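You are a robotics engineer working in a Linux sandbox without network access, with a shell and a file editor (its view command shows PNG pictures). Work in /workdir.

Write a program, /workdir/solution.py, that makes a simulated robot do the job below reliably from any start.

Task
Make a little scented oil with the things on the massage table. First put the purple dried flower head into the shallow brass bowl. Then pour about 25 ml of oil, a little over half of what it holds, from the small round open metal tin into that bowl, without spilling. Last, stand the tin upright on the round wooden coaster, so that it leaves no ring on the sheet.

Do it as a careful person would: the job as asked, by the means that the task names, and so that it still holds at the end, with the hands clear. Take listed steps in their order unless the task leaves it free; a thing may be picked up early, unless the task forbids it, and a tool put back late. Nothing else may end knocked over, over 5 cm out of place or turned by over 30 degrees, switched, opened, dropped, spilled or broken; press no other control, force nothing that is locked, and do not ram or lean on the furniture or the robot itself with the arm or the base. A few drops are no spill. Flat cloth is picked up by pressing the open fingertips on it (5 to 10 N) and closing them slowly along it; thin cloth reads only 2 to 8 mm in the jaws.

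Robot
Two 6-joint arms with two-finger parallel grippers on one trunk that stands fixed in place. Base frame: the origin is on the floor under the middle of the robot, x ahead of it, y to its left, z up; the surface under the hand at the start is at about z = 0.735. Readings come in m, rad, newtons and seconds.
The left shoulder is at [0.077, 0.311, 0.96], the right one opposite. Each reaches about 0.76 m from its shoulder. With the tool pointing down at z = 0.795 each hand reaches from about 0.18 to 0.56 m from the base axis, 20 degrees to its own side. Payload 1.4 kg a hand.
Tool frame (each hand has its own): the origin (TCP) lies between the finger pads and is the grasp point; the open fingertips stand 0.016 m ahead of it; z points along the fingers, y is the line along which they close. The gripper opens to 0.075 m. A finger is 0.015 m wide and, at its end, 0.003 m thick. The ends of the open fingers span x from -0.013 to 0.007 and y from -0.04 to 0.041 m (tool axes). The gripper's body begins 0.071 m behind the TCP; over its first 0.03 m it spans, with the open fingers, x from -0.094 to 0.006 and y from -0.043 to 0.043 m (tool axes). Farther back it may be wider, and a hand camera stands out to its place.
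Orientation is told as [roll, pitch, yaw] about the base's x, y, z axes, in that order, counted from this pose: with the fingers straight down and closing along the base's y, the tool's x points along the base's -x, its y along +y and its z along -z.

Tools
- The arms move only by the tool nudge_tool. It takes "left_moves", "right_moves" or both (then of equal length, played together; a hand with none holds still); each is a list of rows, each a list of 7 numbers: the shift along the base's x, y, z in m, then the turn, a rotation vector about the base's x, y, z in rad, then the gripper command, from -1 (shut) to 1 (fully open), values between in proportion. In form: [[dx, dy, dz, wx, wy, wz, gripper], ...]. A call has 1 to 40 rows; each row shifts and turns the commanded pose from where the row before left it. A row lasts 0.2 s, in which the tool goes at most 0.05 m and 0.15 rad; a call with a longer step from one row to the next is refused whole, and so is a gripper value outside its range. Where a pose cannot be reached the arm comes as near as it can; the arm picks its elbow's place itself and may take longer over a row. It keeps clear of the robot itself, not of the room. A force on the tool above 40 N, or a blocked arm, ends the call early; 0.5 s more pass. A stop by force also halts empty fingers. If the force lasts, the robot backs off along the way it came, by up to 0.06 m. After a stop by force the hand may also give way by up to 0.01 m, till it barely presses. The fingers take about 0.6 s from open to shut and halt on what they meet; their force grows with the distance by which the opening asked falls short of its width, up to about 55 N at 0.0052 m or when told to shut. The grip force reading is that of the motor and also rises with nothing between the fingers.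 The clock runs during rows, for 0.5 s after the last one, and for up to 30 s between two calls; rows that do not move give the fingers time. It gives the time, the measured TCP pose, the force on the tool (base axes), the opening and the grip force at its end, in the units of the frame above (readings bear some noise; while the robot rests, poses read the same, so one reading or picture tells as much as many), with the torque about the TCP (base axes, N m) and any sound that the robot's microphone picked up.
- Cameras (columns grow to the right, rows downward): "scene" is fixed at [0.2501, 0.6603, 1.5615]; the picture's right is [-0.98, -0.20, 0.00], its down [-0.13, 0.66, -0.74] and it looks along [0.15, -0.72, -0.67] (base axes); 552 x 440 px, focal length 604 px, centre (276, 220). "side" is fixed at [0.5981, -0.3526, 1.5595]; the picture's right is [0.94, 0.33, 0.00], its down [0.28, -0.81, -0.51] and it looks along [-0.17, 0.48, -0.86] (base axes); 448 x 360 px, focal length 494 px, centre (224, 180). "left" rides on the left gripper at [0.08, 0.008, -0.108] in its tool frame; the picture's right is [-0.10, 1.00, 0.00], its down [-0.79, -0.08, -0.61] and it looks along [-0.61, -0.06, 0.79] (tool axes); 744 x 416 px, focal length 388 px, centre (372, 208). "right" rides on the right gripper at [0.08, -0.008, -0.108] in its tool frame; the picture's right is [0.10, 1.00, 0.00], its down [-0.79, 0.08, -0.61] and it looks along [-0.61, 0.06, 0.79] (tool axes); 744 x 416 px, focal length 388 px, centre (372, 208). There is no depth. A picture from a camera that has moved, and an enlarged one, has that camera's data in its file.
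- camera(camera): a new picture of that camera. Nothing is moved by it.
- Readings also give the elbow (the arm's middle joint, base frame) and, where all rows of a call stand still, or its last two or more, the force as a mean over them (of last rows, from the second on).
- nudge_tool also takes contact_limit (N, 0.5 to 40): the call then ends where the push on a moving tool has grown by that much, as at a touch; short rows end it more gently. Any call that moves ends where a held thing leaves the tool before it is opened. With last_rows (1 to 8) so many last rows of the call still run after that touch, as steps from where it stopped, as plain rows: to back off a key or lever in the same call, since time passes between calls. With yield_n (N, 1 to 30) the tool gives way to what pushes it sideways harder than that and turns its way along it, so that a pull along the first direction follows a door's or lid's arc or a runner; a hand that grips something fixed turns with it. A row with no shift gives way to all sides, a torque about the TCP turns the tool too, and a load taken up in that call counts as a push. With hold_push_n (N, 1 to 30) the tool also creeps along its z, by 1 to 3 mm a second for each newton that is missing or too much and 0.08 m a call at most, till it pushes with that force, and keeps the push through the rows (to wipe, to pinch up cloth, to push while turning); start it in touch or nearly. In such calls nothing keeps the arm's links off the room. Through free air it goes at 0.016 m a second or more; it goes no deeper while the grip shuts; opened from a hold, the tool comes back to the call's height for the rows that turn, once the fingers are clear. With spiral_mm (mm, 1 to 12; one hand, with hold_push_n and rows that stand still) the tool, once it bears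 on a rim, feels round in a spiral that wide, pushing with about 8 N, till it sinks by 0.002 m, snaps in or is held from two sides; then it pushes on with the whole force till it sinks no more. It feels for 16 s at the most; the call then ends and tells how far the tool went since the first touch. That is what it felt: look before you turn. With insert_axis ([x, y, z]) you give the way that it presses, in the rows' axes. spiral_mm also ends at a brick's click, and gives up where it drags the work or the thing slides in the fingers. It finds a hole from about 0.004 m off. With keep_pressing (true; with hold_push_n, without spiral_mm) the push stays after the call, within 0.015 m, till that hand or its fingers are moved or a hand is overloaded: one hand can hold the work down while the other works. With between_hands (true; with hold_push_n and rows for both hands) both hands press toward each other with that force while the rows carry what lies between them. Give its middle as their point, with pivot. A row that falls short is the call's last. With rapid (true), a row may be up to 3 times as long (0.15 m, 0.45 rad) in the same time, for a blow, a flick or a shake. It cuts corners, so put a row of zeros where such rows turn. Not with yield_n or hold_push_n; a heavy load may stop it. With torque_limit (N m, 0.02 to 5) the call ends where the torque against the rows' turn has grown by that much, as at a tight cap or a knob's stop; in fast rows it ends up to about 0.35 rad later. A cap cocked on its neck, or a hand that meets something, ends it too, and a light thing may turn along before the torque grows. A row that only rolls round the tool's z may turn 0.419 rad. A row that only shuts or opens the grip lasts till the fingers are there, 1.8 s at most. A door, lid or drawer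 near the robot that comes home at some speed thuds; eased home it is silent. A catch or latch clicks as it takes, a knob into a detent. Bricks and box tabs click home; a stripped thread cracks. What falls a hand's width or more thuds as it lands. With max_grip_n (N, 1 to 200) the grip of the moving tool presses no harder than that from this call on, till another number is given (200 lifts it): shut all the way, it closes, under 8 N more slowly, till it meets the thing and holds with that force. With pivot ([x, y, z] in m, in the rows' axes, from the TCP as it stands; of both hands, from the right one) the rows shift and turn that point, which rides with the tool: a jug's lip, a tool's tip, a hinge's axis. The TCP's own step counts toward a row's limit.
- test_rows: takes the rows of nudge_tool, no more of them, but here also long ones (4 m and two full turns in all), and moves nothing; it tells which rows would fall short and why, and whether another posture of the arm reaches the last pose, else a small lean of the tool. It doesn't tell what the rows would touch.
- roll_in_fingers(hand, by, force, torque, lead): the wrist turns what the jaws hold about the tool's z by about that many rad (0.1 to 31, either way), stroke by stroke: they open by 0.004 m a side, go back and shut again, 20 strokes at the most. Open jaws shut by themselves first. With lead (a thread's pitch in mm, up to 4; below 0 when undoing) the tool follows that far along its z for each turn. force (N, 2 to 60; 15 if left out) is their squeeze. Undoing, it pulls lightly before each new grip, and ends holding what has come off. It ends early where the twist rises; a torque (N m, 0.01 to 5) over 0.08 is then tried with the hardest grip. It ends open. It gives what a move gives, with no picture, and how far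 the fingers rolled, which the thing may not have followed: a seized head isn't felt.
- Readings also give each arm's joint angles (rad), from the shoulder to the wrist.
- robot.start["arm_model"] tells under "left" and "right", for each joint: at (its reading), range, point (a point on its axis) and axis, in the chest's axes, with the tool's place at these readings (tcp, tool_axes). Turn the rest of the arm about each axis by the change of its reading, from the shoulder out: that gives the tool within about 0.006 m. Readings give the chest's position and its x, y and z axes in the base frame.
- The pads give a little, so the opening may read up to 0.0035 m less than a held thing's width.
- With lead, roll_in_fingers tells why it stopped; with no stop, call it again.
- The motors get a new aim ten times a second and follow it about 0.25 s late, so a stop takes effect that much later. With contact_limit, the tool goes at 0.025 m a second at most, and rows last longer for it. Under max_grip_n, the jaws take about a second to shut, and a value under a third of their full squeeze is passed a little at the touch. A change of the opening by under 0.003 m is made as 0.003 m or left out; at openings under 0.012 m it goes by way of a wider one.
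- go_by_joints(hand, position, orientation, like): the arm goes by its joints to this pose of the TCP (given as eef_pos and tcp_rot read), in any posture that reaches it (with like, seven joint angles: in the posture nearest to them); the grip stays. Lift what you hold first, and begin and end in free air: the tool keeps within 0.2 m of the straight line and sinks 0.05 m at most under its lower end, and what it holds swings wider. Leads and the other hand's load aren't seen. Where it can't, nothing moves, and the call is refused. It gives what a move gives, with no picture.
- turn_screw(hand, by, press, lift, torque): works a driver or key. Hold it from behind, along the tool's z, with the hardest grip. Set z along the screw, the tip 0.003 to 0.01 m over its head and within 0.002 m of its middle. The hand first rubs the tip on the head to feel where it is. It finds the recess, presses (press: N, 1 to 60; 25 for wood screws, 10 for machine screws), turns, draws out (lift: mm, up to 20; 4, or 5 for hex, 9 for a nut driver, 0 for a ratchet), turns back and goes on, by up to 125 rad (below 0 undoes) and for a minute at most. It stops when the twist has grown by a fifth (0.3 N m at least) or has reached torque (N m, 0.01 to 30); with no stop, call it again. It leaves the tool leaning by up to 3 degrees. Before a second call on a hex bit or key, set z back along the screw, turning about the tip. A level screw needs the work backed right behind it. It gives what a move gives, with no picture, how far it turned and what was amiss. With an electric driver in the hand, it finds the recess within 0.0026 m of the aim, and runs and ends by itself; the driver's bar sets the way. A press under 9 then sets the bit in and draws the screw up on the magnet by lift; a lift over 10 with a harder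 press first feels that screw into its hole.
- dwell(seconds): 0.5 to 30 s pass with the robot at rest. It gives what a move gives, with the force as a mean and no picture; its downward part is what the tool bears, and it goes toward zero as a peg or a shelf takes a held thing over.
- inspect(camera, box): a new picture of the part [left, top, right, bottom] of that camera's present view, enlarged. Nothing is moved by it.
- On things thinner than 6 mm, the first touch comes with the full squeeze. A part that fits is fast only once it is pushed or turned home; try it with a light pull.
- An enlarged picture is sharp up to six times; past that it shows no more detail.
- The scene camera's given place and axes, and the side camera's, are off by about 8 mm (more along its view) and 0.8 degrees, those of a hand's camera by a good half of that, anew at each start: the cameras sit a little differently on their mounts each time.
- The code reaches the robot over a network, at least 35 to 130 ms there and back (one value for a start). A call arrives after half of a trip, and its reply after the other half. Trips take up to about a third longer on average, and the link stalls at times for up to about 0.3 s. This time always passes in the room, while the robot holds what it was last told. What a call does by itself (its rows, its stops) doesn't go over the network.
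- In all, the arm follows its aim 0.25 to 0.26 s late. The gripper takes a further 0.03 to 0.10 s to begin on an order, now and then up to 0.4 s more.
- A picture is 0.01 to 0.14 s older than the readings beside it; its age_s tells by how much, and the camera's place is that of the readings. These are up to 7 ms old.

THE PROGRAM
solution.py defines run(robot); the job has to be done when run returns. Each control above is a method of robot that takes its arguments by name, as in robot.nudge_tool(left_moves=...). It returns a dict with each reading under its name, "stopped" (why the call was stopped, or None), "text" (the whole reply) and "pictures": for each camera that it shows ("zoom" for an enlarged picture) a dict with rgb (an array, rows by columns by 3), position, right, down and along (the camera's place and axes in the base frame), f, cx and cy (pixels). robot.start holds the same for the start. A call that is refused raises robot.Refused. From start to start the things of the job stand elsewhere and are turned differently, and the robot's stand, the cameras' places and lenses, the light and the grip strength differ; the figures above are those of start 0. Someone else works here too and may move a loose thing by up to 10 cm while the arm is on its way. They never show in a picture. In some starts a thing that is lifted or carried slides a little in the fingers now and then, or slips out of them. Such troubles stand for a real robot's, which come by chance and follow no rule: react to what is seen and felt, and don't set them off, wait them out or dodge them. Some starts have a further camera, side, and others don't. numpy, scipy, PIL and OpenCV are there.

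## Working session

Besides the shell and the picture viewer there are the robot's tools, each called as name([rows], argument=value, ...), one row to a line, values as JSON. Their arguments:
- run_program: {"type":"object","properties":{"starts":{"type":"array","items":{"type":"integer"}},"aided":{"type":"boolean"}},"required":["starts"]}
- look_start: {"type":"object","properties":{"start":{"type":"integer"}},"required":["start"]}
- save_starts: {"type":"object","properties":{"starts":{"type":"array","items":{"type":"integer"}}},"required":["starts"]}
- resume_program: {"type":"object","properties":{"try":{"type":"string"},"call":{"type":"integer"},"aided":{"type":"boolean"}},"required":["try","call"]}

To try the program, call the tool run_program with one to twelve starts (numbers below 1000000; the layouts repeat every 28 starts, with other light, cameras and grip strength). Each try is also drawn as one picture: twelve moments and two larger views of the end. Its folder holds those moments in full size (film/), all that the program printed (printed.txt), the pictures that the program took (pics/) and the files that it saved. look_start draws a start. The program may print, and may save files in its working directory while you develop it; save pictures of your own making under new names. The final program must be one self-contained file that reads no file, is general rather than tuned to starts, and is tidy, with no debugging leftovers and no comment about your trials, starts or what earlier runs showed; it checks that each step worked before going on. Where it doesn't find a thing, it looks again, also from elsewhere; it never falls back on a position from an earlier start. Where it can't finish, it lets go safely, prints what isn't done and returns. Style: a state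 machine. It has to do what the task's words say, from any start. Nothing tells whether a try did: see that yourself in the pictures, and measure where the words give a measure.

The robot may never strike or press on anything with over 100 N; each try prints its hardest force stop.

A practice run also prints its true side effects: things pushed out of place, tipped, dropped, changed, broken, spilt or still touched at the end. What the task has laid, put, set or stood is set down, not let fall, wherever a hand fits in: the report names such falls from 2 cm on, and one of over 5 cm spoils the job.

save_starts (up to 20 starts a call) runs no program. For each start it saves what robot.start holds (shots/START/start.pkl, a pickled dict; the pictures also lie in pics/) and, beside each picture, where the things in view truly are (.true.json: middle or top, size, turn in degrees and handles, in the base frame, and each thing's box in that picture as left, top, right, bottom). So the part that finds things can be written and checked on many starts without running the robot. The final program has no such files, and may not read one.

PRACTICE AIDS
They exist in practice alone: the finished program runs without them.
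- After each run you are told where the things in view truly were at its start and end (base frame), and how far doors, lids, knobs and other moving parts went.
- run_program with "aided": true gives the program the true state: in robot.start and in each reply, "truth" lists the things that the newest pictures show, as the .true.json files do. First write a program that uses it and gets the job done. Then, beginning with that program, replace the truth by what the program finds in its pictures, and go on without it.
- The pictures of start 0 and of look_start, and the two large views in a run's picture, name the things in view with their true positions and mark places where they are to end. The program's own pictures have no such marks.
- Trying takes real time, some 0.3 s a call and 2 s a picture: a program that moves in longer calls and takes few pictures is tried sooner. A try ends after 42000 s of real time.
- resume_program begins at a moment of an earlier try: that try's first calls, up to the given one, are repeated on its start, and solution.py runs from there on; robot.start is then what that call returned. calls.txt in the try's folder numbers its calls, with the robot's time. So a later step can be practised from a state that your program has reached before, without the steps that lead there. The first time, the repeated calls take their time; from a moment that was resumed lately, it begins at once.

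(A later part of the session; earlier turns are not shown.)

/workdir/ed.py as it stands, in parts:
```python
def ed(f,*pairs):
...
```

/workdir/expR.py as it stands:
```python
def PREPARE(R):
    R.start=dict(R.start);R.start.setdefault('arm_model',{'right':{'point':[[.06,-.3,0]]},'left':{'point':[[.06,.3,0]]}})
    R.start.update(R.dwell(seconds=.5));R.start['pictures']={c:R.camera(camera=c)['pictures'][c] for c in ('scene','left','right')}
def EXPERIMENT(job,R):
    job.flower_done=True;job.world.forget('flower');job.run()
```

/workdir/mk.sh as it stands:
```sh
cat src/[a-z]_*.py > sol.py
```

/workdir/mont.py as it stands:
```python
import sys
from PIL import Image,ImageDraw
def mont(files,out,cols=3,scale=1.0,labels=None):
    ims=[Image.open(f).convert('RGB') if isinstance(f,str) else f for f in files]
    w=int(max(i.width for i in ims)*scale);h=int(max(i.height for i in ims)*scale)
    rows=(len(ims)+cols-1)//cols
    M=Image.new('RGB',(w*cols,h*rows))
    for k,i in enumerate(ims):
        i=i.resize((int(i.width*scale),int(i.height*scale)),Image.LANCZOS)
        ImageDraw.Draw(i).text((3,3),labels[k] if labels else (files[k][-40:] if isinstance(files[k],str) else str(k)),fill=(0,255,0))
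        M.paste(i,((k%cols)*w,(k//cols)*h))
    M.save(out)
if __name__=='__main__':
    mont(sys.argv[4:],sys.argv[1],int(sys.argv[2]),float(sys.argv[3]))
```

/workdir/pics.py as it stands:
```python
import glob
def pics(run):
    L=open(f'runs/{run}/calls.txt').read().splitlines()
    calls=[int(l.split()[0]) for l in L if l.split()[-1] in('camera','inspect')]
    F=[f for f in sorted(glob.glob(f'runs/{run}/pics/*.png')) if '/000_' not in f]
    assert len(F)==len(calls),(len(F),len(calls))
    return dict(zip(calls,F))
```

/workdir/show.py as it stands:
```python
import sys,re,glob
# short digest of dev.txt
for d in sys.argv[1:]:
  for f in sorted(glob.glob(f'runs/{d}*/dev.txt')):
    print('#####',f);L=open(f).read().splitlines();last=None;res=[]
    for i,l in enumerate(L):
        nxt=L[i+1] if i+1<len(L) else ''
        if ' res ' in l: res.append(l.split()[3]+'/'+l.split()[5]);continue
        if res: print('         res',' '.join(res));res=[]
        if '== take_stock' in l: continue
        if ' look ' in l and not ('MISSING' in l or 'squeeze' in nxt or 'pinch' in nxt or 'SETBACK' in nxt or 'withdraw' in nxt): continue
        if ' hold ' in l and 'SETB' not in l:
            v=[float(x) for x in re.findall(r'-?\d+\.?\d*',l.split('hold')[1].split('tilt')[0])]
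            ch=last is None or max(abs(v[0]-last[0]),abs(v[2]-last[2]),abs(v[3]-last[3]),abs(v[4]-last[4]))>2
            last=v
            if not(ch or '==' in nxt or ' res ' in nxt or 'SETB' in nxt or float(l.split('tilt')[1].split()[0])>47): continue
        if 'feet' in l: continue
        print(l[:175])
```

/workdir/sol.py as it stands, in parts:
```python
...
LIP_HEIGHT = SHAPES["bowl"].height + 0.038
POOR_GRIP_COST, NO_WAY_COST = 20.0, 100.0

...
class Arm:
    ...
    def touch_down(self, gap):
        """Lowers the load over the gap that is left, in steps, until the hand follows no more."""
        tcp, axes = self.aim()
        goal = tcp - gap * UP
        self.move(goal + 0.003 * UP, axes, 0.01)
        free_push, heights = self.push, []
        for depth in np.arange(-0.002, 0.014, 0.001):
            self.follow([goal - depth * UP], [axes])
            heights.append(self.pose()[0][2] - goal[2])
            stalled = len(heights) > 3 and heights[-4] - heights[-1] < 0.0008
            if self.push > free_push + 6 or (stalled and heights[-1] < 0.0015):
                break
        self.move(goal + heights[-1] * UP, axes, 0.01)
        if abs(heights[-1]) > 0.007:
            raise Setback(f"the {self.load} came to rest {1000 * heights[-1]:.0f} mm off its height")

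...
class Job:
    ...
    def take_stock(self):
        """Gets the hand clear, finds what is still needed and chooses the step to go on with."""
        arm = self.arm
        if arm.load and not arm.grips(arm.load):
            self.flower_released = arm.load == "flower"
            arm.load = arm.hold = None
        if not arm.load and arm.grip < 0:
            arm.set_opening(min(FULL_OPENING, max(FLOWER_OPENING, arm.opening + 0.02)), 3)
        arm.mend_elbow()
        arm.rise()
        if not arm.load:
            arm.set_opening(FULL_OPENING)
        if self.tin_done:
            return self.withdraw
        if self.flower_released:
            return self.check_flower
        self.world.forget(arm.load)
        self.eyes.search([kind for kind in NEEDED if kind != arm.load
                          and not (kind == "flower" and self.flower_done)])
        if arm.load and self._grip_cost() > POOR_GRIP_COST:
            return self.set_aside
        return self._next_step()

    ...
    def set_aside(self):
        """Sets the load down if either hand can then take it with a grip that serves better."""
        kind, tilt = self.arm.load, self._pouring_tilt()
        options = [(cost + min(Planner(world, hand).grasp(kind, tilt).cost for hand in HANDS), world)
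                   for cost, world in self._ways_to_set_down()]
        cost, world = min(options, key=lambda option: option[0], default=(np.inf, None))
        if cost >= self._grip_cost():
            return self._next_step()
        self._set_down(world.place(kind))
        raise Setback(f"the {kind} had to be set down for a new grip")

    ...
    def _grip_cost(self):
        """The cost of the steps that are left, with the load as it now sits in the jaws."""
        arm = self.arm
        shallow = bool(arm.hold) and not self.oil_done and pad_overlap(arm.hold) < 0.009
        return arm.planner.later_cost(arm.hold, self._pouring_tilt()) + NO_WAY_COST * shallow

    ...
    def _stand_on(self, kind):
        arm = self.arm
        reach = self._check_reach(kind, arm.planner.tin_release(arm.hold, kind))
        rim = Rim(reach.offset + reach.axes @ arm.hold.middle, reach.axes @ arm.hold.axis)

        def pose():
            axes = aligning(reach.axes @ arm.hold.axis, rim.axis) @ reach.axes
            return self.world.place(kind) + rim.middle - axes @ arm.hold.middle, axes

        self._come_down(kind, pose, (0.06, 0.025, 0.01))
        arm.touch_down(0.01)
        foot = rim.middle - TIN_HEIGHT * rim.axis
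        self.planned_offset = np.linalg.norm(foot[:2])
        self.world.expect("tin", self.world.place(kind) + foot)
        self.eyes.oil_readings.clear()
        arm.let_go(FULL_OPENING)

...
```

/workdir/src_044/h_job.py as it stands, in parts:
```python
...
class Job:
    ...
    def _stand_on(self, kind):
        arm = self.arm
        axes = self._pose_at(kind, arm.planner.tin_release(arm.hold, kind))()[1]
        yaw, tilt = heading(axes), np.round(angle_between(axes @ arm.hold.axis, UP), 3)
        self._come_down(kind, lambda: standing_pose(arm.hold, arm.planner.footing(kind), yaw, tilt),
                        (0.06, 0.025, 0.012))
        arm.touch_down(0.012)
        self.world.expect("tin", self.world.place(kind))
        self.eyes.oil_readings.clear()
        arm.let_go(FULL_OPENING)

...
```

resume_program(try="045_start28", call=162, aided=true)

```text
start 28: the program ran to its end; ended at 412 s after 137 calls; force stops 0; side effects: none; picture: runs/058_start28/film.png
truly, at the start (base frame, m): dried flower head middle [0.487, 0.063, 0.745], turned 71.0 degrees; singing bowl middle [0.376, 0.026, 0.761], turned -120.0 degrees; empty balm tin middle [0.541, -0.117, 0.748], turned -114.0 degrees; wooden coaster middle [0.686, -0.021, 0.744], turned 79.0 degrees; howlite stone middle [0.566, 0.2, 0.746], turned 0.0 degrees
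truly, at the end (base frame, m): dried flower head middle [0.376, 0.024, 0.749], turned 51.0 degrees; singing bowl middle [0.376, 0.026, 0.761], turned -120.0 degrees; empty balm tin middle [0.689, -0.018, 0.766], turned -120.0 degrees; wooden coaster middle [0.686, -0.021, 0.744], turned 79.0 degrees; neck pillow middle [0.26, 0.81, 0.841]; knee bolster middle [0.45, 0.75, 0.85]
truly, parts that move: ribbon fringe turns from 0 (shut) to 70 (open) degrees: -0 at the start, -0 to -0 on the way, -0 at the end; ribbon fringe turns from 0 (shut) to 70 (open) degrees: -0 at the start, -0 to -0 on the way, -0 at the end
Done (about 24 ml poured)
```

```bash
cd /workdir; python3 show.py 058 | tail -16; grep -c . runs/058_start28/dev.txt; grep hold runs/058_start28/dev.txt | cut -c1-60; sed -n '/272   388/,/323   443/p' runs/045_start28/dev.txt | cut -c1-150; tail -3 runs/045_start28/calls.txt
```

```text
 40   276 look right t[10.2 -1.8] b[10.  -1.4] c[10.7 -1.7] z0.3 [ 545. -120.  753.]  
 42   280    squeeze 6 0.0592 5.3
 43   281    squeeze 20 0.059 20.8
 46   286    hold [-13.5  -0.1   1.7] [52.6 -0.3] tilt 0.2 ml 5 [30.6] ov 23 (0, array([10.8, -2.7,  1.3])) 0.0583 18.0
 46   286 == pour
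 46   286    way [0.8 0.  0. ]
 83   332    hold [-13.    0.7   2.4] [54.5  0.7] tilt 52.4 ml 5 [30.6] ov 23 (50, array([ 9.9, -3. ,  1.7])) 0.0579 21.3
 91   352    hold [-14.4   0.4   3.6] [52.   0.5] tilt 2.5 ml 0 [] ov 20 (2, array([11.6, -1.7, -0.8])) 0.0579 21.6
 92   355 == stand_tin
111   376    hold [-14.6   0.4   3.9] [52.2  0.6] tilt 0.5 ml 0 [] ov 20 (0, array([12.2, -3.1,  0.1])) 0.0579 22.0
         res 775.3/1.2 775.3/1.4 773.8/1.0 772.7/1.3 772.7/1.4 772.9/3.0 772.4/1.3 772.4/2.0 771.1/2.7 771.1/0.9 770.0/1.6 770.0/0.6 770.3/3.3 770.6/3.0
127   392    down [689.7 -26.6 770.4] [686.7 -28.1 770.7] [7.0, 3.0, -3.0]
130   398 == check_tin
136   404 look right T[11.3 -1.6] b[11.6 -2.4] c[10.9 -2.2] f[478.1 634. ] z-0.6 [545. -13. 897.] [6.6] 
136   404 == withdraw
137   412 ml 30.575405202402415 6.568050006441979 53.17652888976644 0.8900038433799763
73
 46   286    hold [-13.5  -0.1   1.7] [52.6 -0.3] tilt 0.2 m
 50   292    hold [-13.4  -0.    1.7] [52.6 -0.2] tilt 0.4 m
 61   302    hold [-13.5  -0.1   1.7] [52.3 -0.4] tilt 0.3 m
 68   307    hold [-13.4  -0.1   1.5] [52.2 -0.3] tilt 0.1 m
 71   314    hold [-13.4  -0.    1.7] [52.4 -0.3] tilt 14.8 
 74   318    hold [-13.4   0.    1.9] [52.5 -0.3] tilt 23.8 
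 77   322    hold [-13.4   0.    1.7] [52.3 -0.3] tilt 31.9 
 80   327    hold [-14.3   0.4   3.4] [52.1  0.5] tilt 40.9 
 83   332    hold [-13.    0.7   2.4] [54.5  0.7] tilt 52.4 
 91   352    hold [-14.4   0.4   3.6] [52.   0.5] tilt 2.5 m
 96   363    hold [-14.5   0.3   3.7] [52.1  0.4] tilt 0.7 m
107   373    hold [-14.4   0.4   3.3] [52.2  0.3] tilt 0.4 m
111   376    hold [-14.6   0.4   3.9] [52.2  0.6] tilt 0.5 m
272   388 == pick_tin
275   392 look right T[12.6 -0.9] b[12.9  0.3] C[14.7 -1.2] z1.3 [559. -94. 896.] [30.8] 
277   398 look right t[12.6 -0.9] b[12.9  0.4] C[14.7 -1.7] F[486.4 641.1] z1.2 [572. -64. 897.]  
280   401 look right T[12.7 -0.6] b[12.9  0.2] C[14.9 -1.1] f[485.4 638.8] z1.2 [525. -36. 837.] [30.8] 
283   404 look right T[13.1 -1.1] b[12.8  0.1] C[15.  -1.7] F[491.4 641.2] z1.2 [ 551. -100.  835.] [31.] 
286   407 look right T[13.1 -1.6] b[12.7 -0.1] C[15. -2.] F[496.2 648.5] z1.0 [ 580. -163.  845.] [31.] 
289   410 look scene T[12.3 -1.3] B[12.5  0.1] C[13.8 -1.9] f[494.9 647.3] z1.0  [30.8] 
290   410 look right t[12.4 -1.6] b[12.6 -0.1] C[13.6 -1.9] f[494.8 646.9] z0.9 [621. -73. 837.]  
301   421 look right T[12.4 -1.4] b[12.6 -0. ] C[13.4 -1.8] f[493.9 645.1] z1.0 [620. -71. 782.] [31.] 
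309   428 look right T[12.4 -1.6] b[12.6 -0.1] C[13.6 -2. ] f[494.5 646.3] z0.9 [622. -71. 761.] [31.7] 
317   434 look right T[12.3 -1.7] b[12.5 -0.1] C[13.3 -2.3] F[493.8 644.2] z0.9 [622. -72. 756.] [31.9] 
319   438    squeeze 6 0.0585 8.9
320   439    squeeze 20 0.0585 16.3
322   443 look right b[12.5 -0.1] c[13.3 -2.3] f[493.8 644.2] z0.9 [620. -73. 829.]  
323   443    hold [-7.5 -0.9 -2.3] [34.4  0.3] tilt 0.9 ml 9 [31.7] ov 22 (1, array([12.7, -1.9,  1.5])) 0.0585 16.4
385 822.5 s nudge_tool
386 825.4 s nudge_tool
387 833.2 s nudge_tool
```

resume_program(try="045_start28", call=387, aided=true)

```text
start 28: the program ran to its end; ended at 1700 s after 558 calls; force stops 0; side effects: none; picture: runs/059_start28/film.png
truly, at the start (base frame, m): dried flower head middle [0.487, 0.063, 0.745], turned 71.0 degrees; singing bowl middle [0.376, 0.026, 0.761], turned -120.0 degrees; empty balm tin middle [0.541, -0.117, 0.748], turned -114.0 degrees; wooden coaster middle [0.686, -0.021, 0.744], turned 79.0 degrees; howlite stone middle [0.566, 0.2, 0.746], turned 0.0 degrees
truly, at the end (base frame, m): dried flower head middle [0.377, 0.023, 0.749], turned 51.0 degrees; singing bowl middle [0.376, 0.026, 0.761], turned -120.0 degrees; empty balm tin middle [0.659, 0.035, 0.748], turned -66.0 degrees; wooden coaster middle [0.745, 0.04, 0.744], turned 82.0 degrees; neck pillow middle [0.26, 0.81, 0.841]; knee bolster middle [0.45, 0.75, 0.85]; cradle clamp lever middle [0.382, -0.75, 0.653], turned to 0.0 degrees (shut 0.0, open 80.0)
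truly, parts that move: cradle clamp lever turns from 0 (shut) to 80 (open) degrees: 0 at the start, 0 to 0 on the way, 0 at the end; ribbon fringe turns from 0 (shut) to 70 (open) degrees: -0 at the start, -0 to -0 on the way, -0 at the end; ribbon fringe turns from 0 (shut) to 70 (open) degrees: -0 at the start, -0 to -0 on the way, -0 at the end; ribbon fringe turns from 0 (shut) to 70 (open) degrees: -0 at the start, -0 to -0 on the way, -0 at the end; ribbon fringe turns from 0 (shut) to 70 (open) degrees: -0 at the start, -0 to -0 on the way, -0 at the end; ribbon fringe turns from 0 (shut) to 70 (open) degrees: -0 at the start, -0 to -0 on the way, -0 at the end
pick_tin: the left arm stopped: stopped in row 20 (left hand): the held thing left the tool; the commanded pose is now the measured one
set_aside: the tin had to be set down for a new grip
set_aside: the tin had to be set down for a new grip
stand_tin: the tin came to rest 9 mm off its height
set_aside: the tin had to be set down for a new grip
set_aside: the tin had to be set down for a new grip
set_aside: the tin had to be set down for a new grip
Not done: tin on the coaster (about 24 ml poured)
```

```bash
cd /workdir && python3 show.py 059 | grep -v squeeze | cut -c1-165
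```

```text
##### runs/059_start28/dev.txt
  6   838 == pick_tin
 49   897 look left t[12.1  0.6] b[13.4  0.9] C[13.5  0. ] z-1.2 [ 546. -118.  753.]  
 53   906    ODD {'stopped in row 20 (left hand)': 'the held thing left the tool; the commanded pose is now the measured one'} stopped in row 20 (left hand): the hel
 53   906 SETBACK pick_tin the left arm stopped: stopped in row 20 (left hand): the held thing left the tool; the commanded pose is now the measured one
 58   911 == pick_tin
106   968 look left t[12.1  2.5] b[14.   3.4] c[14.   0.5] z0.5 [ 549. -108.  753.]  
112   977    hold [-10.   -0.1   0.3] [49.6 -0.1] tilt 3.0 ml 9 [31.] ov 22 (4, array([11.4,  3.7,  1.2])) 0.059 18.7
112   977 == set_aside
130  1010    hold [-8.8 -0.1  1.6] [51.6 -0.1] tilt 0.3 ml 9 [31.] ov 20 (1, array([10.9,  2.6,  0.2])) 0.059 18.8
         res 755.6/1.7 755.1/1.8 754.8/2.9 754.8/1.5 755.1/2.6
137  1018    down [ 543.7 -111.8  754.3] [ 544.6 -113.   755.1] [0.9, -0.5, 1.7]
138  1020 SETBACK set_aside the tin had to be set down for a new grip
140  1024 == pick_tin
174  1068 look left t[12.1  2.5] b[13.1  4.4] c[14.3  1.2] z-0.5 [ 548. -109.  753.]  
180  1078    hold [-11.1  -0.   -1.4] [47.   0.2] tilt 0.7 ml 4 [31.] ov 25 (1, array([11.7,  2.1,  0.2])) 0.0587 16.5
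180  1078 == set_aside
204  1119    hold [-11.    0.2  -0.8] [47.4 -0. ] tilt 0.4 ml 4 [31.] ov 24 (1, array([13.6,  2.7,  0. ])) 0.0587 16.5
         res 762.0/0.2 762.7/1.0 762.0/2.3 762.2/1.6 760.7/2.7 759.2/1.6 759.2/1.7 754.6/1.8 753.9/1.9 754.1/2.0 754.0/1.6 751.9/2.1 752.4/2.1 751.2/2.7 751.5/1.9
221  1135    down [ 551.3 -110.2  751.8] [ 548.4 -107.6  751.7] [3.4, -2.2, -2.2]
222  1137 SETBACK set_aside the tin had to be set down for a new grip
224  1141 == pick_tin
266  1196 look left t[11.1  2.7] b[11.9  4.1] C[13.7  1.5] z-0.2 [ 547. -115.  754.]  
272  1205    hold [-7.8 -0.4 -0.4] [48.5  0.3] tilt 1.6 ml 5 [30.6] ov 20 (2, array([11.1,  2. ,  0.9])) 0.0587 16.2
272  1205 == set_aside
273  1205 == pour
273  1205    way [0.6 0.  0. ]
288  1252    hold [-6.6 -0.5 -3. ] [48.9  0.4] tilt 0.3 ml 5 [30.6] ov 18 (0, array([ 8.5,  5.9, -1. ])) 0.0587 16.5
291  1255    hold [-7.7 -0.2 -0.7] [48.5  0.3] tilt 0.5 ml 5 [30.6] ov 20 (0, array([ 9.6,  4.2, -0.9])) 0.0587 15.9
306  1280    hold [-7.6 -0.3 -0.7] [48.7  0.2] tilt 49.6 ml 5 [30.6] ov 19 (50, array([10.4,  6.4,  0.9])) 0.0587 16.2
314  1301    hold [-7.6 -0.2 -0.7] [48.7  0.3] tilt 0.6 ml 0 [] ov 19 (1, array([ 8.2,  3.9, -1.3])) 0.0587 15.6
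315  1303 == set_aside
316  1303 == stand_tin
343  1357    hold [-8.  -0.2 -0.5] [50.6  0.6] tilt 10.2 ml 0 [] ov 19 (9, array([8.6, 5.8, 9.2])) 0.0587 16.5
         res 788.6/0.4 785.8/-1.2 785.8/-0.8 785.7/-0.1 785.0/0.1 785.0/0.0 789.2/1.4 788.8/2.0 786.0/0.8 786.0/0.1 786.0/1.0 786.0/0.1 786.1/2.3 786.2/0.8 786.2/1.8
361  1376 SETBACK stand_tin the tin came to rest 9 mm off its height
362  1379 == set_aside
383  1423    hold [-8.1 -0.3 -0.1] [52.7  0.7] tilt 0.1 ml 0 [] ov 19 (0, array([11.6,  3.8, -0.2])) 0.0585 15.8
         res 765.3/2.7 763.3/1.7 763.3/1.0 761.9/1.7 760.6/1.5 755.6/2.2 754.3/1.9 754.5/2.1 754.1/2.4 754.0/2.8
395  1436    down [660.6  40.6 754.3] [659.9  41.6 754. ] [-1.4, 1.4, -0.3]
396  1438 SETBACK set_aside the tin had to be set down for a new grip
398  1442 == pick_tin
428  1490 look left t[13.1  2.1] b[10.9  4.3] c[11.9  2.3] z-0.9 [661.  40. 752.]  
434  1500    hold [-9.5  0.2 -1.9] [47.9 -0.1] tilt 0.8 ml 5 [6.3] ov 22 (1, array([11.4,  3.5, -0.3])) 0.059 21.4
434  1500 == set_aside
448  1541    hold [-7.8 -0.3 -4.5] [48.8 -0. ] tilt 1.4 ml 5 [6.3] ov 20 (1, array([9.1, 5.9, 0.8])) 0.059 21.2
459  1549    hold [-9.4  0.2 -2.3] [47.7 -0. ] tilt 1.5 ml 5 [6.3] ov 22 (1, array([11.8,  3.5, -0.3])) 0.059 20.9
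         res 758.2/1.7 758.4/2.5 755.0/1.9 753.5/1.1 754.5/3.0 752.3/2.3 752.3/2.2 752.4/2.0 752.4/2.4
470  1561    down [665.1  41.  752.9] [663.5  40.9 752.4] [-0.4, 1.3, -1.7]
471  1563 SETBACK set_aside the tin had to be set down for a new grip
473  1567 == pick_tin
506  1610 look left t[12.7  3.1] b[11.7  4. ] c[13.5  3.6] z-0.6 [665.  41. 753.]  
512  1620    hold [-9.5 -0.3 -1.3] [47.9 -0. ] tilt 0.7 ml 5 [6.1] ov 22 (1, array([12. ,  2.9,  0.1])) 0.059 21.2
512  1620 == set_aside
539  1671    hold [-9.4 -0.3 -1.4] [47.7  0. ] tilt 1.6 ml 5 [6.1] ov 22 (1, array([11.7,  3.1, -1.9])) 0.059 21.1
         res 758.7/2.5 756.7/2.0 755.7/3.1 754.6/1.9 754.9/1.3 752.8/0.1 753.1/2.3 755.0/1.8 755.0/1.2 754.7/-1.4 753.1/1.4 752.9/2.5 752.6/2.3 752.6/1.7
555  1687    down [666.2  40.7 752.4] [662.7  41.1 752.6] [-3.8, 0.2, 0.0]
556  1689 SETBACK set_aside the tin had to be set down for a new grip
556  1689 == withdraw
558  1700 ml 30.915131926873556 6.614602925489216 52.14716708893186 0.0
```

```bash
cd /workdir && sed -n '/316  1303 == stand/,/SETBACK/p' runs/059_start28/dev.txt | cut -c1-150; sed -n '317,346p' runs/059_start28/calls.txt | tr '\n' ';'; python3 - <<'E'
from pics import pics
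from mont import mont
P=pics('059_start28');K=[k for k in P if 316<k<366];print(K)
mont([P[k] for k in K[-9:]],'/tmp/m.png',3,.6,labels=[str(k) for k in K[-9:]])
E
```

```text
316  1303 == stand_tin
319  1338 look scene b[11.1  4. ] C[12.8  1.5] z-0.5   
320  1338 look left b[11.1  4. ] c[12.8  1.5] z-0.5 [733.  51. 838.]  
321  1338    hold [-7.8 -0.3 -0.9] [48.3  0.2] tilt 14.0 ml 0 [] ov 20 (13, array([8.7, 4.2, 8.7])) 0.0587 17.0
331  1348 look left b[11.1  4. ] c[12.8  1.5] z-0.5 [736.  51. 809.]  
332  1348    hold [-7.8 -0.3 -0.9] [48.3  0.3] tilt 14.0 ml 0 [] ov 20 (12, array([ 9. ,  5.4, 10.3])) 0.0587 16.1
342  1357 look left b[11.1  4. ] c[12.8  1.5] z-0.5 [732.  52. 784.]  
343  1357    hold [-8.  -0.2 -0.5] [50.6  0.6] tilt 10.2 ml 0 [] ov 19 (9, array([8.6, 5.8, 9.2])) 0.0587 16.5
345  1360    res 788.6 779.7 0.4
346  1361    res 785.8 778.7 -1.2
347  1362    res 785.8 777.7 -0.8
348  1362    res 785.7 776.7 -0.1
349  1363    res 785.0 775.7 0.1
350  1364    res 785.0 774.7 0.0
351  1365    res 789.2 773.7 1.4
352  1365    res 788.8 772.7 2.0
353  1366    res 786.0 771.7 0.8
354  1367    res 786.0 770.8 0.1
355  1368    res 786.0 769.8 1.0
356  1368    res 786.0 768.8 0.1
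357  1369    res 786.1 767.8 2.3
358  1370    res 786.2 766.8 0.8
359  1371    res 786.2 765.8 1.8
360  1372    res 787.1 764.8 3.2
361  1376 SETBACK stand_tin the tin came to rest 9 mm off its height
317 432.1 s inspect;318 438.2 s nudge_tool;319 439.4 s nudge_tool;320 440.5 s nudge_tool;321 445.1 s nudge_tool;322 445.1 s camera;323 445.2 s inspect;324 445.6 s camera;325 475.6 s camera;326 476.1 s camera;327 506.3 s camera;328 506.7 s camera;329 536.8 s camera;330 537.2 s camera;331 567.3 s camera;332 567.8 s camera;333 597.8 s camera;334 598.4 s camera;335 628.4 s camera;336 628.9 s camera;337 658.9 s camera;338 659.5 s camera;339 689.5 s camera;340 690.0 s camera;341 720.1 s camera;342 720.6 s camera;343 750.6 s camera;344 751.0 s camera;345 781.0 s camera;346 789.3 s nudge_tool;Traceback (most recent call last):
  File "<stdin>", line 3, in <module>
  File "/workdir/pics.py", line 6, in pics
    assert len(F)==len(calls),(len(F),len(calls))
           ^^^^^^^^^^^^^^^^^^
AssertionError: (179, 325)
```

View /tmp/m.png

```text
The path /tmp/m.png does not exist. Please provide a valid path.
```

```bash
cd /workdir && python3 - <<'E'
from ed import ed
ed('src/h_job.py',("        if cost >= self._grip_cost():","        if cost + REGRIP_COST > self._grip_cost():"),("POOR_GRIP_COST:","REGRIP_COST:"),
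 ("(0.06, 0.025, 0.01))\n        arm.touch_down(0.01)","(0.06, 0.025, 0.012))\n        arm.touch_down(0.012)"))
ed('src/e_plan.py',("POOR_GRIP_COST,","REGRIP_COST,"))
ed('src/f_arm.py',("        if abs(heights[-1]) > 0.007:","        if abs(heights[-1]) > gap:"))
E
sh mk.sh; cat sol.py dev.py expR.py > solution.py
```

```text
(no output)
```

resume_program(try="045_start28", call=387, aided=true)

```text
start 28: the program ran to its end; ended at 1572 s after 461 calls; force stops 0; side effects: none; picture: runs/060_start28/film.png
truly, at the start (base frame, m): dried flower head middle [0.487, 0.063, 0.745], turned 71.0 degrees; singing bowl middle [0.376, 0.026, 0.761], turned -120.0 degrees; empty balm tin middle [0.541, -0.117, 0.748], turned -114.0 degrees; wooden coaster middle [0.686, -0.021, 0.744], turned 79.0 degrees; howlite stone middle [0.566, 0.2, 0.746], turned 0.0 degrees
truly, at the end (base frame, m): dried flower head middle [0.377, 0.023, 0.749], turned 51.0 degrees; singing bowl middle [0.376, 0.026, 0.761], turned -120.0 degrees; empty balm tin middle [0.738, 0.043, 0.766], turned -66.0 degrees; wooden coaster middle [0.75, 0.038, 0.744], turned 81.0 degrees; neck pillow middle [0.26, 0.81, 0.841]; knee bolster middle [0.45, 0.75, 0.85]; cradle clamp lever middle [0.382, -0.75, 0.653], turned to 0.0 degrees (shut 0.0, open 80.0)
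truly, parts that move: cradle clamp lever turns from 0 (shut) to 80 (open) degrees: 0 at the start, 0 to 0 on the way, 0 at the end; ribbon fringe turns from 0 (shut) to 70 (open) degrees: -0 at the start, -0 to -0 on the way, -0 at the end; ribbon fringe turns from 0 (shut) to 70 (open) degrees: -0 at the start, -0 to -0 on the way, -0 at the end; ribbon fringe turns from 0 (shut) to 70 (open) degrees: -0 at the start, -0 to -0 on the way, -0 at the end; ribbon fringe turns from 0 (shut) to 70 (open) degrees: -0 at the start, -0 to -0 on the way, -0 at the end; ribbon fringe turns from 0 (shut) to 70 (open) degrees: -0 at the start, -0 to -0 on the way, -0 at the end; ribbon fringe turns from 0 (shut) to 70 (open) degrees: -0 at the start, -0 to -0 on the way, -0 at the end
set_aside: the tin had to be set down for a new grip
set_aside: the tin had to be set down for a new grip
set_aside: the tin had to be set down for a new grip
set_aside: the tin had to be set down for a new grip
Done (about 24 ml poured)
```

```bash
cd /workdir && python3 show.py 060 | grep -v 'squeeze\|SETB' | cut -c1-150
```

```text
##### runs/060_start28/dev.txt
  6   838 == pick_tin
 38   884 look left t[10.4  1.3] b[11.6  1.6] c[9.7 0.2] z0.4 [ 547. -112.  755.]  
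 44   893    hold [-12.1   0.2  -1. ] [47.7  0.1] tilt 1.3 ml 3 [29.7] ov 25 (1, array([10.3,  1.9,  1.1])) 0.0594 19.8
 44   893 == set_aside
 66   928    hold [-12.2   0.2  -1.2] [47.2  0.4] tilt 0.3 ml 3 [29.7] ov 25 (1, array([11.9,  1.4,  1.6])) 0.0594 19.8
         res 763.9/1.3 760.5/1.8 758.1/2.0 757.2/1.9 755.4/1.0 753.2/0.6 753.4/1.5 753.5/0.3 753.2/3.2 752.9/2.4
 78   941    down [ 545.9 -112.5  753. ] [ 545.4 -112.2  752.9] [2.4, -2.1, -1.4]
 81   946 == pick_tin
124  1002 look left t[11.3  0.4] b[12.2  3.1] c[13.3  0.7] z1.4 [ 546. -116.  755.]  
130  1012    hold [-8.9  0.  -1. ] [47.2  0.2] tilt 0.9 ml 5 [29.7] ov 22 (1, array([11.3,  1. ,  2. ])) 0.0592 20.0
130  1012 == set_aside
150  1057    hold [-8.8  0.1 -0.9] [47.2  0. ] tilt 0.1 ml 5 [29.7] ov 22 (1, array([12.6,  1.4,  2.7])) 0.0592 19.3
         res 755.7/1.4 756.3/0.0 756.0/2.0 756.2/3.4
156  1065    down [ 547.7 -109.8  756.3] [ 547.5 -110.6  756.3] [-1.7, 0.4, 1.3]
159  1070 == pick_tin
208  1126 look left t[12.5  2.2] b[12.3  2.9] c[13.5  0.2] z1.2 [ 547. -108.  752.]  
214  1135    hold [-13.5   0.2  -1.6] [47.   0.1] tilt 1.0 ml 3 [29.2] ov 26 (1, array([11.1,  0.5,  2.5])) 0.0594 19.5
214  1135 == set_aside
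219  1167    hold [-12.7  -0.3   1.6] [46.8 -0.4] tilt 0.6 ml 3 [29.2] ov 21 (2, array([10.6, -1. ,  1.9])) 0.0594 19.8
241  1186    hold [-12.7  -0.3   1.8] [47.2 -0.7] tilt 0.2 ml 3 [29.2] ov 21 (1, array([12.5,  0.6,  0.9])) 0.0594 19.8
         res 754.8/1.8 753.6/2.7 753.0/2.0 754.1/2.3
247  1193    down [ 544.5 -102.6  753.4] [ 545.7 -105.   754.2] [-1.0, 0.6, 1.3]
250  1199 == pick_tin
265  1222    DETOUR [522.8  10.4 837.8]
288  1246 look left t[11.1 -0.2] b[11.   2.3] c[13.4 -0.3] z0.7 [ 544. -107.  754.]  
294  1256    hold [-9.9 -0.1 -1.3] [47.4  0.1] tilt 0.8 ml 3 [29.4] ov 23 (1, array([11.5,  0.9,  1.4])) 0.0592 19.6
294  1256 == set_aside
299  1294    hold [-8.2  0.1 -1.8] [45.3 -0.3] tilt 1.7 ml 3 [29.4] ov 21 (1, array([12.3,  1.2,  0.5])) 0.0592 18.9
321  1314    hold [-8.   0.1 -2.2] [45.1 -0.4] tilt 0.2 ml 3 [29.4] ov 21 (1, array([11.8,  1. ,  1.4])) 0.0592 18.2
         res 762.1/1.0 760.9/1.5 759.1/2.7 754.4/1.8 754.4/3.3 754.7/2.5 755.0/1.5
330  1323    down [ 542.8 -111.7  755.1] [ 543.2 -111.2  755.1] [-3.2, 3.2, 1.2]
333  1329 == pick_tin
368  1373 look left t[12.   1.9] b[11.9  3.2] C[15.  1.] z0.3 [ 541. -110.  755.]  
374  1383    hold [-9.7  0.2 -0.2] [43.6 -0.3] tilt 1.3 ml 5 [29.4] ov 22 (1, array([13.1,  2.2,  1.1])) 0.0592 20.2
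374  1383 == set_aside
375  1383 == pour
375  1383    way [0.8 0.8 0. ]
400  1452    hold [-10.4   0.2   0.5] [44.1 -0.3] tilt 53.0 ml 5 [29.4] ov 22 (53, array([10.1,  4. ,  1.2])) 0.059 19.4
409  1474    hold [-10.3   0.2   0.3] [44.1 -0.3] tilt 0.3 ml 0 [] ov 22 (0, array([11.7,  3. , -0.6])) 0.059 19.0
410  1476 == set_aside
411  1476 == stand_tin
433  1530    hold [-10.4   0.1   0.5] [44.1 -0.4] tilt 18.0 ml 0 [] ov 22 (18, array([11.2,  1.8,  6.6])) 0.059 19.0
         res 781.3/3.3 781.0/2.3 782.0/2.1 781.1/2.0 781.5/3.0 781.8/2.0 781.6/5.7 781.4/5.1 781.9/4.2 781.9/2.5 782.7/4.1 783.1/2.6 783.1/4.2 783.0/4
451  1548    down [737.4  49.1 782.6] [731.5  50.5 782.9] [4.7, -1.4, -1.6]
454  1554 == check_tin
460  1564 look left t[17.3  1.3] b[11.4  2.4] C[18.8 -4.8] z-0.0 [613. 180. 897.]  
460  1564 == withdraw
461  1572 ml 29.66946727047938 5.368960306849075 56.13915873596435 0.0
```

```bash
cd /workdir && ls && wc -l src/*.py && cat mk.sh && cat src/h_job.py
```

```text
ba.py
ba2.py
base0.py
col.py
crop.py
dev.py
ed.py
exp1.py
exp10.py
exp11.py
exp12.py
exp2.py
exp3.py
exp4.py
exp5.py
exp6.py
exp7.py
exp8.py
exp9.py
expA.py
expB.py
expR.py
fit2.py
fitm.py
kin0.py
m1.png
m2.png
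m3.png
mk.sh
mont.py
o0.txt
o1.txt
pics
pics.py
runs
sfm.py
shots
show.py
sol.py
sol_009.py
solution.py
src
src_044
start0
summ.py
t1.py
t10.py
t11.py
t2.py
t3.py
t4.py
t5.py
t6.py
t7.py
t7_0.txt
t7_1.txt
t8.py
t9.py
tinm.py
tips.py
tracks.py
vis0.py
  205 src/a_geom.py
  202 src/b_vision.py
  116 src/c_tin.py
  199 src/d_world.py
  194 src/e_plan.py
  223 src/f_arm.py
  166 src/g_eyes.py
  353 src/h_job.py
 1658 total
cat src/[a-z]_*.py > sol.py
# ---------------------------------------------------------------- the job

class Job:
    """The state machine: each state does one step, checks it and returns the next state."""

    MOST_SETBACKS, MOST_REPEATS = 16, 5
    ML_TOLERANCE = 3.0
    ML_HELD_BACK = 0.7

    def __init__(self, robot):
        self.robot = robot
        self.world = World({hand: Linkage(hand, robot.start) for hand in HANDS},
                           set(robot.start["pictures"]).union(HANDS))
        readings = dict(robot.start)
        self.arms = {hand: Arm(robot, hand, self.world, readings) for hand in HANDS}
        self.eyes = Eyes(robot, self.world, self.arms)
        self.arm = self.arms["right"]
        self.flower_released = self.flower_done = self.tin_released = self.tin_done = False
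        self.first_ml = self.tin_ml = None
        self.extra_tilt = self.last_tilt = self.planned_offset = 0.0

    @property
    def poured_ml(self):
        return 0.0 if self.first_ml is None else self.first_ml - self.tin_ml

    @property
    def oil_done(self):
        return self.poured_ml > POUR_ML - self.ML_TOLERANCE

    def run(self):
        state, setbacks, ways_out = self.take_stock, [], [self.withdraw] * 3
        while state:
            try:
                state = state()
            except (Setback, self.robot.Refused) as trouble:
                setbacks.append(f"{state.__name__}: {trouble}")
                print(setbacks[-1])
                stuck = max(map(setbacks.count, setbacks)) >= self.MOST_REPEATS
                if stuck or len(setbacks) >= self.MOST_SETBACKS:
                    state = ways_out.pop() if ways_out else None
                else:
                    state = self.take_stock
        self.report()

    def report(self):
        steps = {"flower in the bowl": self.flower_done, "oil poured": self.oil_done,
                 "tin on the coaster": self.tin_done}
        undone = [step for step, done in steps.items() if not done]
        print("Not done: " + ", ".join(undone) if undone else "Done",
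              f"(about {self.poured_ml:.0f} ml poured)")

    # ------------------------------------------------------------ states

    def take_stock(self):
        """Gets the hand clear, finds what is still needed and chooses the step to go on with."""
        arm = self.arm
        if arm.load and not arm.grips(arm.load):
            self.flower_released = arm.load == "flower"
            arm.load = arm.hold = None
        if not arm.load and arm.grip < 0:
            arm.set_opening(min(FULL_OPENING, max(FLOWER_OPENING, arm.opening + 0.02)), 3)
        arm.mend_elbow()
        arm.rise()
        if not arm.load:
            arm.set_opening(FULL_OPENING)
        if self.tin_done:
            return self.withdraw
        if self.flower_released:
            return self.check_flower
        self.world.forget(arm.load)
        self.eyes.search([kind for kind in NEEDED if kind != arm.load
                          and not (kind == "flower" and self.flower_done)])
        if arm.load and self._grip_cost() > REGRIP_COST:
            return self.set_aside
        return self._next_step()

    def pick_flower(self):
        arm = self._choose_arm("flower")
        self._study("flower", 3)
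        grasp = self._pose_at("flower", arm.planner.flower_grasp())
        self._come_down("flower", grasp, (0.06,), FLOWER_OPENING)
        arm.set_opening(FLOWER_OPENING)
        self._come_down("flower", grasp, (0.025, 0.006, 0.0), FLOWER_OPENING)
        taken_from = grasp()
        arm.pinch(2 * SHAPES["flower"].radius + 0.0005)
        self._lift("flower")
        if not self.eyes.flower_near(self.eyes.look(arm.hand), arm.pose()[0] - 0.01 * UP, 0.03):
            arm.move(*taken_from, 0.04)
            arm.let_go(FLOWER_OPENING)
            raise Setback("the flower does not show in the jaws")
        return self.take_stock

    def put_flower(self):
        release = self._pose_at("bowl", self.arm.planner.flower_release())
        self._come_down("bowl", release, (0.075, 0.045, 0.008, 0.0), FLOWER_OPENING)
        self.arm.let_go(self.arm.opening + 0.016)
        self.flower_released = True
        return self.take_stock

    def check_flower(self):
        for _ in range(3):
            self.eyes.search(["bowl"])
            view = self.eyes.look(self.arm.hand)
            if self.eyes.flower_near(view, self.world.place("bowl") - 0.012 * UP, 0.042):
                self.flower_released, self.flower_done = False, True
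                self.world.forget("flower")
                return self.take_stock
            if "flower" in view.seen:
                break
            release = self.arm.planner.flower_release()
            self.arm.travel(self.world.place("bowl") + release.offset + 0.13 * UP, release.axes)
        self.flower_released = False
        raise Setback("the flower does not show in the bowl")

    def pick_tin(self):
        self._note_oil()
        arm = self._choose_arm("tin")
        self.eyes.study(arm, "coaster", 2)
        self._study_tin(3)
        if self.tin_ml is None:
            raise Setback("the oil's level does not show in the tin")
        grasp = self._pose_at("tin", arm.planner.grasp("tin", self._pouring_tilt()))
        self._come_down("tin", grasp, (0.06, 0.03, 0.006, 0.0))
        arm.squeeze(6)
        arm.squeeze(20)
        self._lift("tin")
        return self.take_stock

    def pour(self):
        arm, tilt = self.arm, self._pouring_tilt()
        way = arm.planner.pour_from(arm.aim(), arm.hold, tilt)
        self._check_reach("bowl", way)

        def pose(angle=0.0):
            return pouring_pose(arm.hold, arm.planner.lip(), way.yaw, way.toward, angle)

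        self._come_down("bowl", pose, (0.06, 0.02, 0.0))
        self.first_ml = self.first_ml or self.tin_ml
        self._tip(pose, tilt)
        self.last_tilt, self.tin_ml = tilt, oil_kept(tilt - self.extra_tilt)
        self.robot.dwell(seconds=3)
        self.eyes.oil_readings.clear()
        self.eyes.held_tin(self.eyes.look(arm.hand))
        self._check_oil()
        return self.take_stock

    def stand_tin(self):
        self._stand_on("coaster")
        self.tin_released = True
        return self.take_stock

    def check_tin(self):
        self._study_tin(2)
        self.tin_released = False
        self._check_oil()
        offset = level_distance(self.world.place("tin"), self.world.place("coaster"))
        if offset > max(0.012, self.planned_offset + 0.006):
            raise Setback(f"the tin stands {1000 * offset:.0f} mm off the coaster's middle")
        self.tin_done = True
        return self.withdraw

    def set_aside(self):
        """Sets the load down if either hand can then take it with a grip that serves better."""
        kind, tilt = self.arm.load, self._pouring_tilt()
        options = [(cost + min(Planner(world, hand).grasp(kind, tilt).cost for hand in HANDS), world)
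                   for cost, world in self._ways_to_set_down()]
        cost, world = min(options, key=lambda option: option[0], default=(np.inf, None))
        if cost + REGRIP_COST > self._grip_cost():
            return self._next_step()
        self._set_down(world.place(kind))
        raise Setback(f"the {kind} had to be set down for a new grip")

    def withdraw(self):
        """Sets down what is still held and takes the hand away."""
        if self.arm.load:
            for _, world in self._ways_to_set_down()[:1]:
                self._set_down(world.place(self.arm.load))
        self.arm.park()

    # ------------------------------------------------------------ parts of states

    def _next_step(self):
        if not self.flower_done:
            return self.put_flower if self.arm.load else self.pick_flower
        if not self.arm.load:
            return self.check_tin if self.tin_released else self.pick_tin
        return self.stand_tin if self.oil_done else self.pour

    def _choose_arm(self, kind):
        costs = {arm: arm.planner.grasp(kind, self._pouring_tilt()).cost for arm in self.arms.values()}
        best, other = sorted(costs, key=costs.get)
        if not np.isfinite(costs[best]):
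            self.world.spots.clear()
            raise Setback(f"neither hand gets at the {kind}")
        self.arm = best
        other.park()
        return best

    def _grip_cost(self):
        """The cost of the steps that are left, with the load as it now sits in the jaws."""
        arm = self.arm
        shallow = bool(arm.hold) and not self.oil_done and pad_overlap(arm.hold) < 0.009
        return arm.planner.later_cost(arm.hold, self._pouring_tilt()) + NO_WAY_COST * shallow

    def _ways_to_set_down(self):
        """The cost and the world that result from each free place in reach, the best one first."""
        arm, ways = self.arm, []
        self.world.forget(arm.load)
        for camera in self.eyes.fixed:
            self.eyes.look(camera)
        for place in self.world.free_places(arm.load):
            planner = Planner(self.world.supposing(arm.load, place), arm.hand)
            reach = planner.tin_release(arm.hold, "tin") if arm.hold else planner.flower_grasp()
            if np.isfinite(reach.cost):
                ways.append((reach.cost + 10 * level_distance(place, arm.pose()[0]), planner.world))
        return sorted(ways, key=lambda way: way[0])

    def _set_down(self, place):
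        arm = self.arm
        self.world.expect(arm.load, place)
        if arm.hold:
            self._stand_on("tin")
        else:
            pose = self._pose_at("flower", arm.planner.flower_grasp())
            self._come_down("flower", pose, (0.06, 0.003), FLOWER_OPENING)
            arm.let_go(FLOWER_OPENING)

    def _stand_on(self, kind):
        arm = self.arm
        reach = self._check_reach(kind, arm.planner.tin_release(arm.hold, kind))
        rim = Rim(reach.offset + reach.axes @ arm.hold.middle, reach.axes @ arm.hold.axis)

        def pose():
            axes = aligning(reach.axes @ arm.hold.axis, rim.axis) @ reach.axes
            return self.world.place(kind) + rim.middle - axes @ arm.hold.middle, axes

        self._come_down(kind, pose, (0.06, 0.025, 0.012))
        arm.touch_down(0.012)
        foot = rim.middle - TIN_HEIGHT * rim.axis
        self.planned_offset = np.linalg.norm(foot[:2])
        self.world.expect("tin", self.world.place(kind) + foot)
        self.eyes.oil_readings.clear()
        arm.let_go(FULL_OPENING)

    def _check_reach(self, kind, way):
        if not np.isfinite(way.cost):
            self.world.forget(kind)
            raise Setback(f"the {kind} is out of the {self.arm.hand} hand's reach")
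        return way

    def _pose_at(self, kind, reach):
        """A function that gives the planned pose for the newest estimate of the thing's place."""
        self._check_reach(kind, reach)
        return lambda: (self.world.place(kind) + reach.offset, reach.axes)

    def _come_down(self, kind, pose, heights, opening=FULL_OPENING):
        """Comes down on a thing by stages, checking at each that it is still there and free."""
        arm, planned = self.arm, self.world.place(kind)
        for height in heights:
            tcp, axes = pose()
            if height > 0.05:
                arm.travel(self.world.aloft(tcp + height * UP), axes)
                self._watch(kind, planned, self.eyes.fixed)
            else:
                self._check_pose(kind, tcp, axes, opening)
                arm.move(tcp + height * UP, axes, 0.02)
                arm.settle()
                self._watch(kind, planned)

    def _check_pose(self, kind, tcp, axes, opening=FULL_OPENING):
        if self.arm.linkage.margin(tcp, axes) < 0.001:
            raise Setback(f"the {kind} is no longer in reach with this grip")
        if self.arm.planner.clearance(tcp, axes, opening, kind) < 0:
            raise Setback(f"there is no longer room for the hand at the {kind}")

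    def _watch(self, kind, planned, other_cameras=()):
        """Checks that the hand still has its load and that the things have stayed in place."""
        arm = self.arm
        if arm.load and not arm.grips(arm.load):
            raise Setback(f"the jaws no longer hold the {arm.load}")
        views = [self.eyes.look(camera) for camera in (*other_cameras, arm.hand)]
        if arm.hold:
            self.eyes.held_tin(views[-1])
        for name in NEEDED:
            if any(name in view.missing for view in views) and not any(name in view.seen for view in views):
                self.world.forget(name)
                raise Setback(f"the {name} does not show where it was")
        if level_distance(self.world.place(kind), planned) > 0.012:
            raise Setback(f"the {kind} is not where it was")

    def _lift(self, kind):
        arm = self.arm
        if not arm.grips(kind):
            raise Setback(f"the jaws shut to {1000 * arm.opening:.0f} mm, which is not the {kind}")
        tcp, axes = arm.pose()
        if kind == "tin":
            arm.hold = Rim((self.world.place(kind) + TIN_HEIGHT / 2 * UP - tcp) @ axes, UP @ axes)
        arm.load = kind
        self.world.forget(kind)
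        arm.rise()
        if arm.hold:
            self.eyes.held_tin(self.eyes.look(arm.hand))

    def _study(self, kind, count):
        if not self.eyes.study(self.arm, kind, count):
            self.world.forget(kind)
            raise Setback(f"the {kind} does not show where it was expected")

    def _study_tin(self, count):
        self._study("tin", count)
        self._note_oil()

    def _pouring_tilt(self):
        """The tilt that lets out just short of the measure, since oil cannot be taken back."""
        if self.oil_done:
            return 0.0
        full = self.first_ml or self.tin_ml or 1.6 * POUR_ML
        return min(tilt_keeping(full - POUR_ML + self.ML_HELD_BACK) + self.extra_tilt, MOST_TILT)

    def _tip(self, pose, tilt):
        """Tips the tin by stages, watching the bowl and the grip, and always rights it again."""
        arm, planned, upright = self.arm, self.world.place("bowl"), pose()
        try:
            for stage in np.linspace(tilt_keeping(self.tin_ml) - 0.1, tilt - 0.05, 5):
                self._check_pose("bowl", *pose(tilt))
                arm.move(*pose(stage), 0.02)
                self._watch("bowl", planned)
                upright = pose()
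            arm.move(*pose(tilt), 0.02)
            arm.settle()
            self.robot.dwell(seconds=6)
        finally:
            arm.move(*upright, 0.06)

    def _note_oil(self):
        """Takes in the readings of the oil's level; after pouring they tell if the tilt fell short."""
        if not self.eyes.oil_readings:
            return
        ml = np.median(self.eyes.oil_readings)
        if not self.last_tilt:
            self.tin_ml = ml
        elif ml > self.tin_ml:
            self.tin_ml = ml
            self.extra_tilt = np.clip(self.last_tilt - tilt_keeping(ml), 0, 0.2)

    def _check_oil(self):
        self._note_oil()
        if not self.oil_done:
            raise Setback(f"only {self.poured_ml:.0f} ml have left the tin")


def run(robot):
    Job(robot).run()
```

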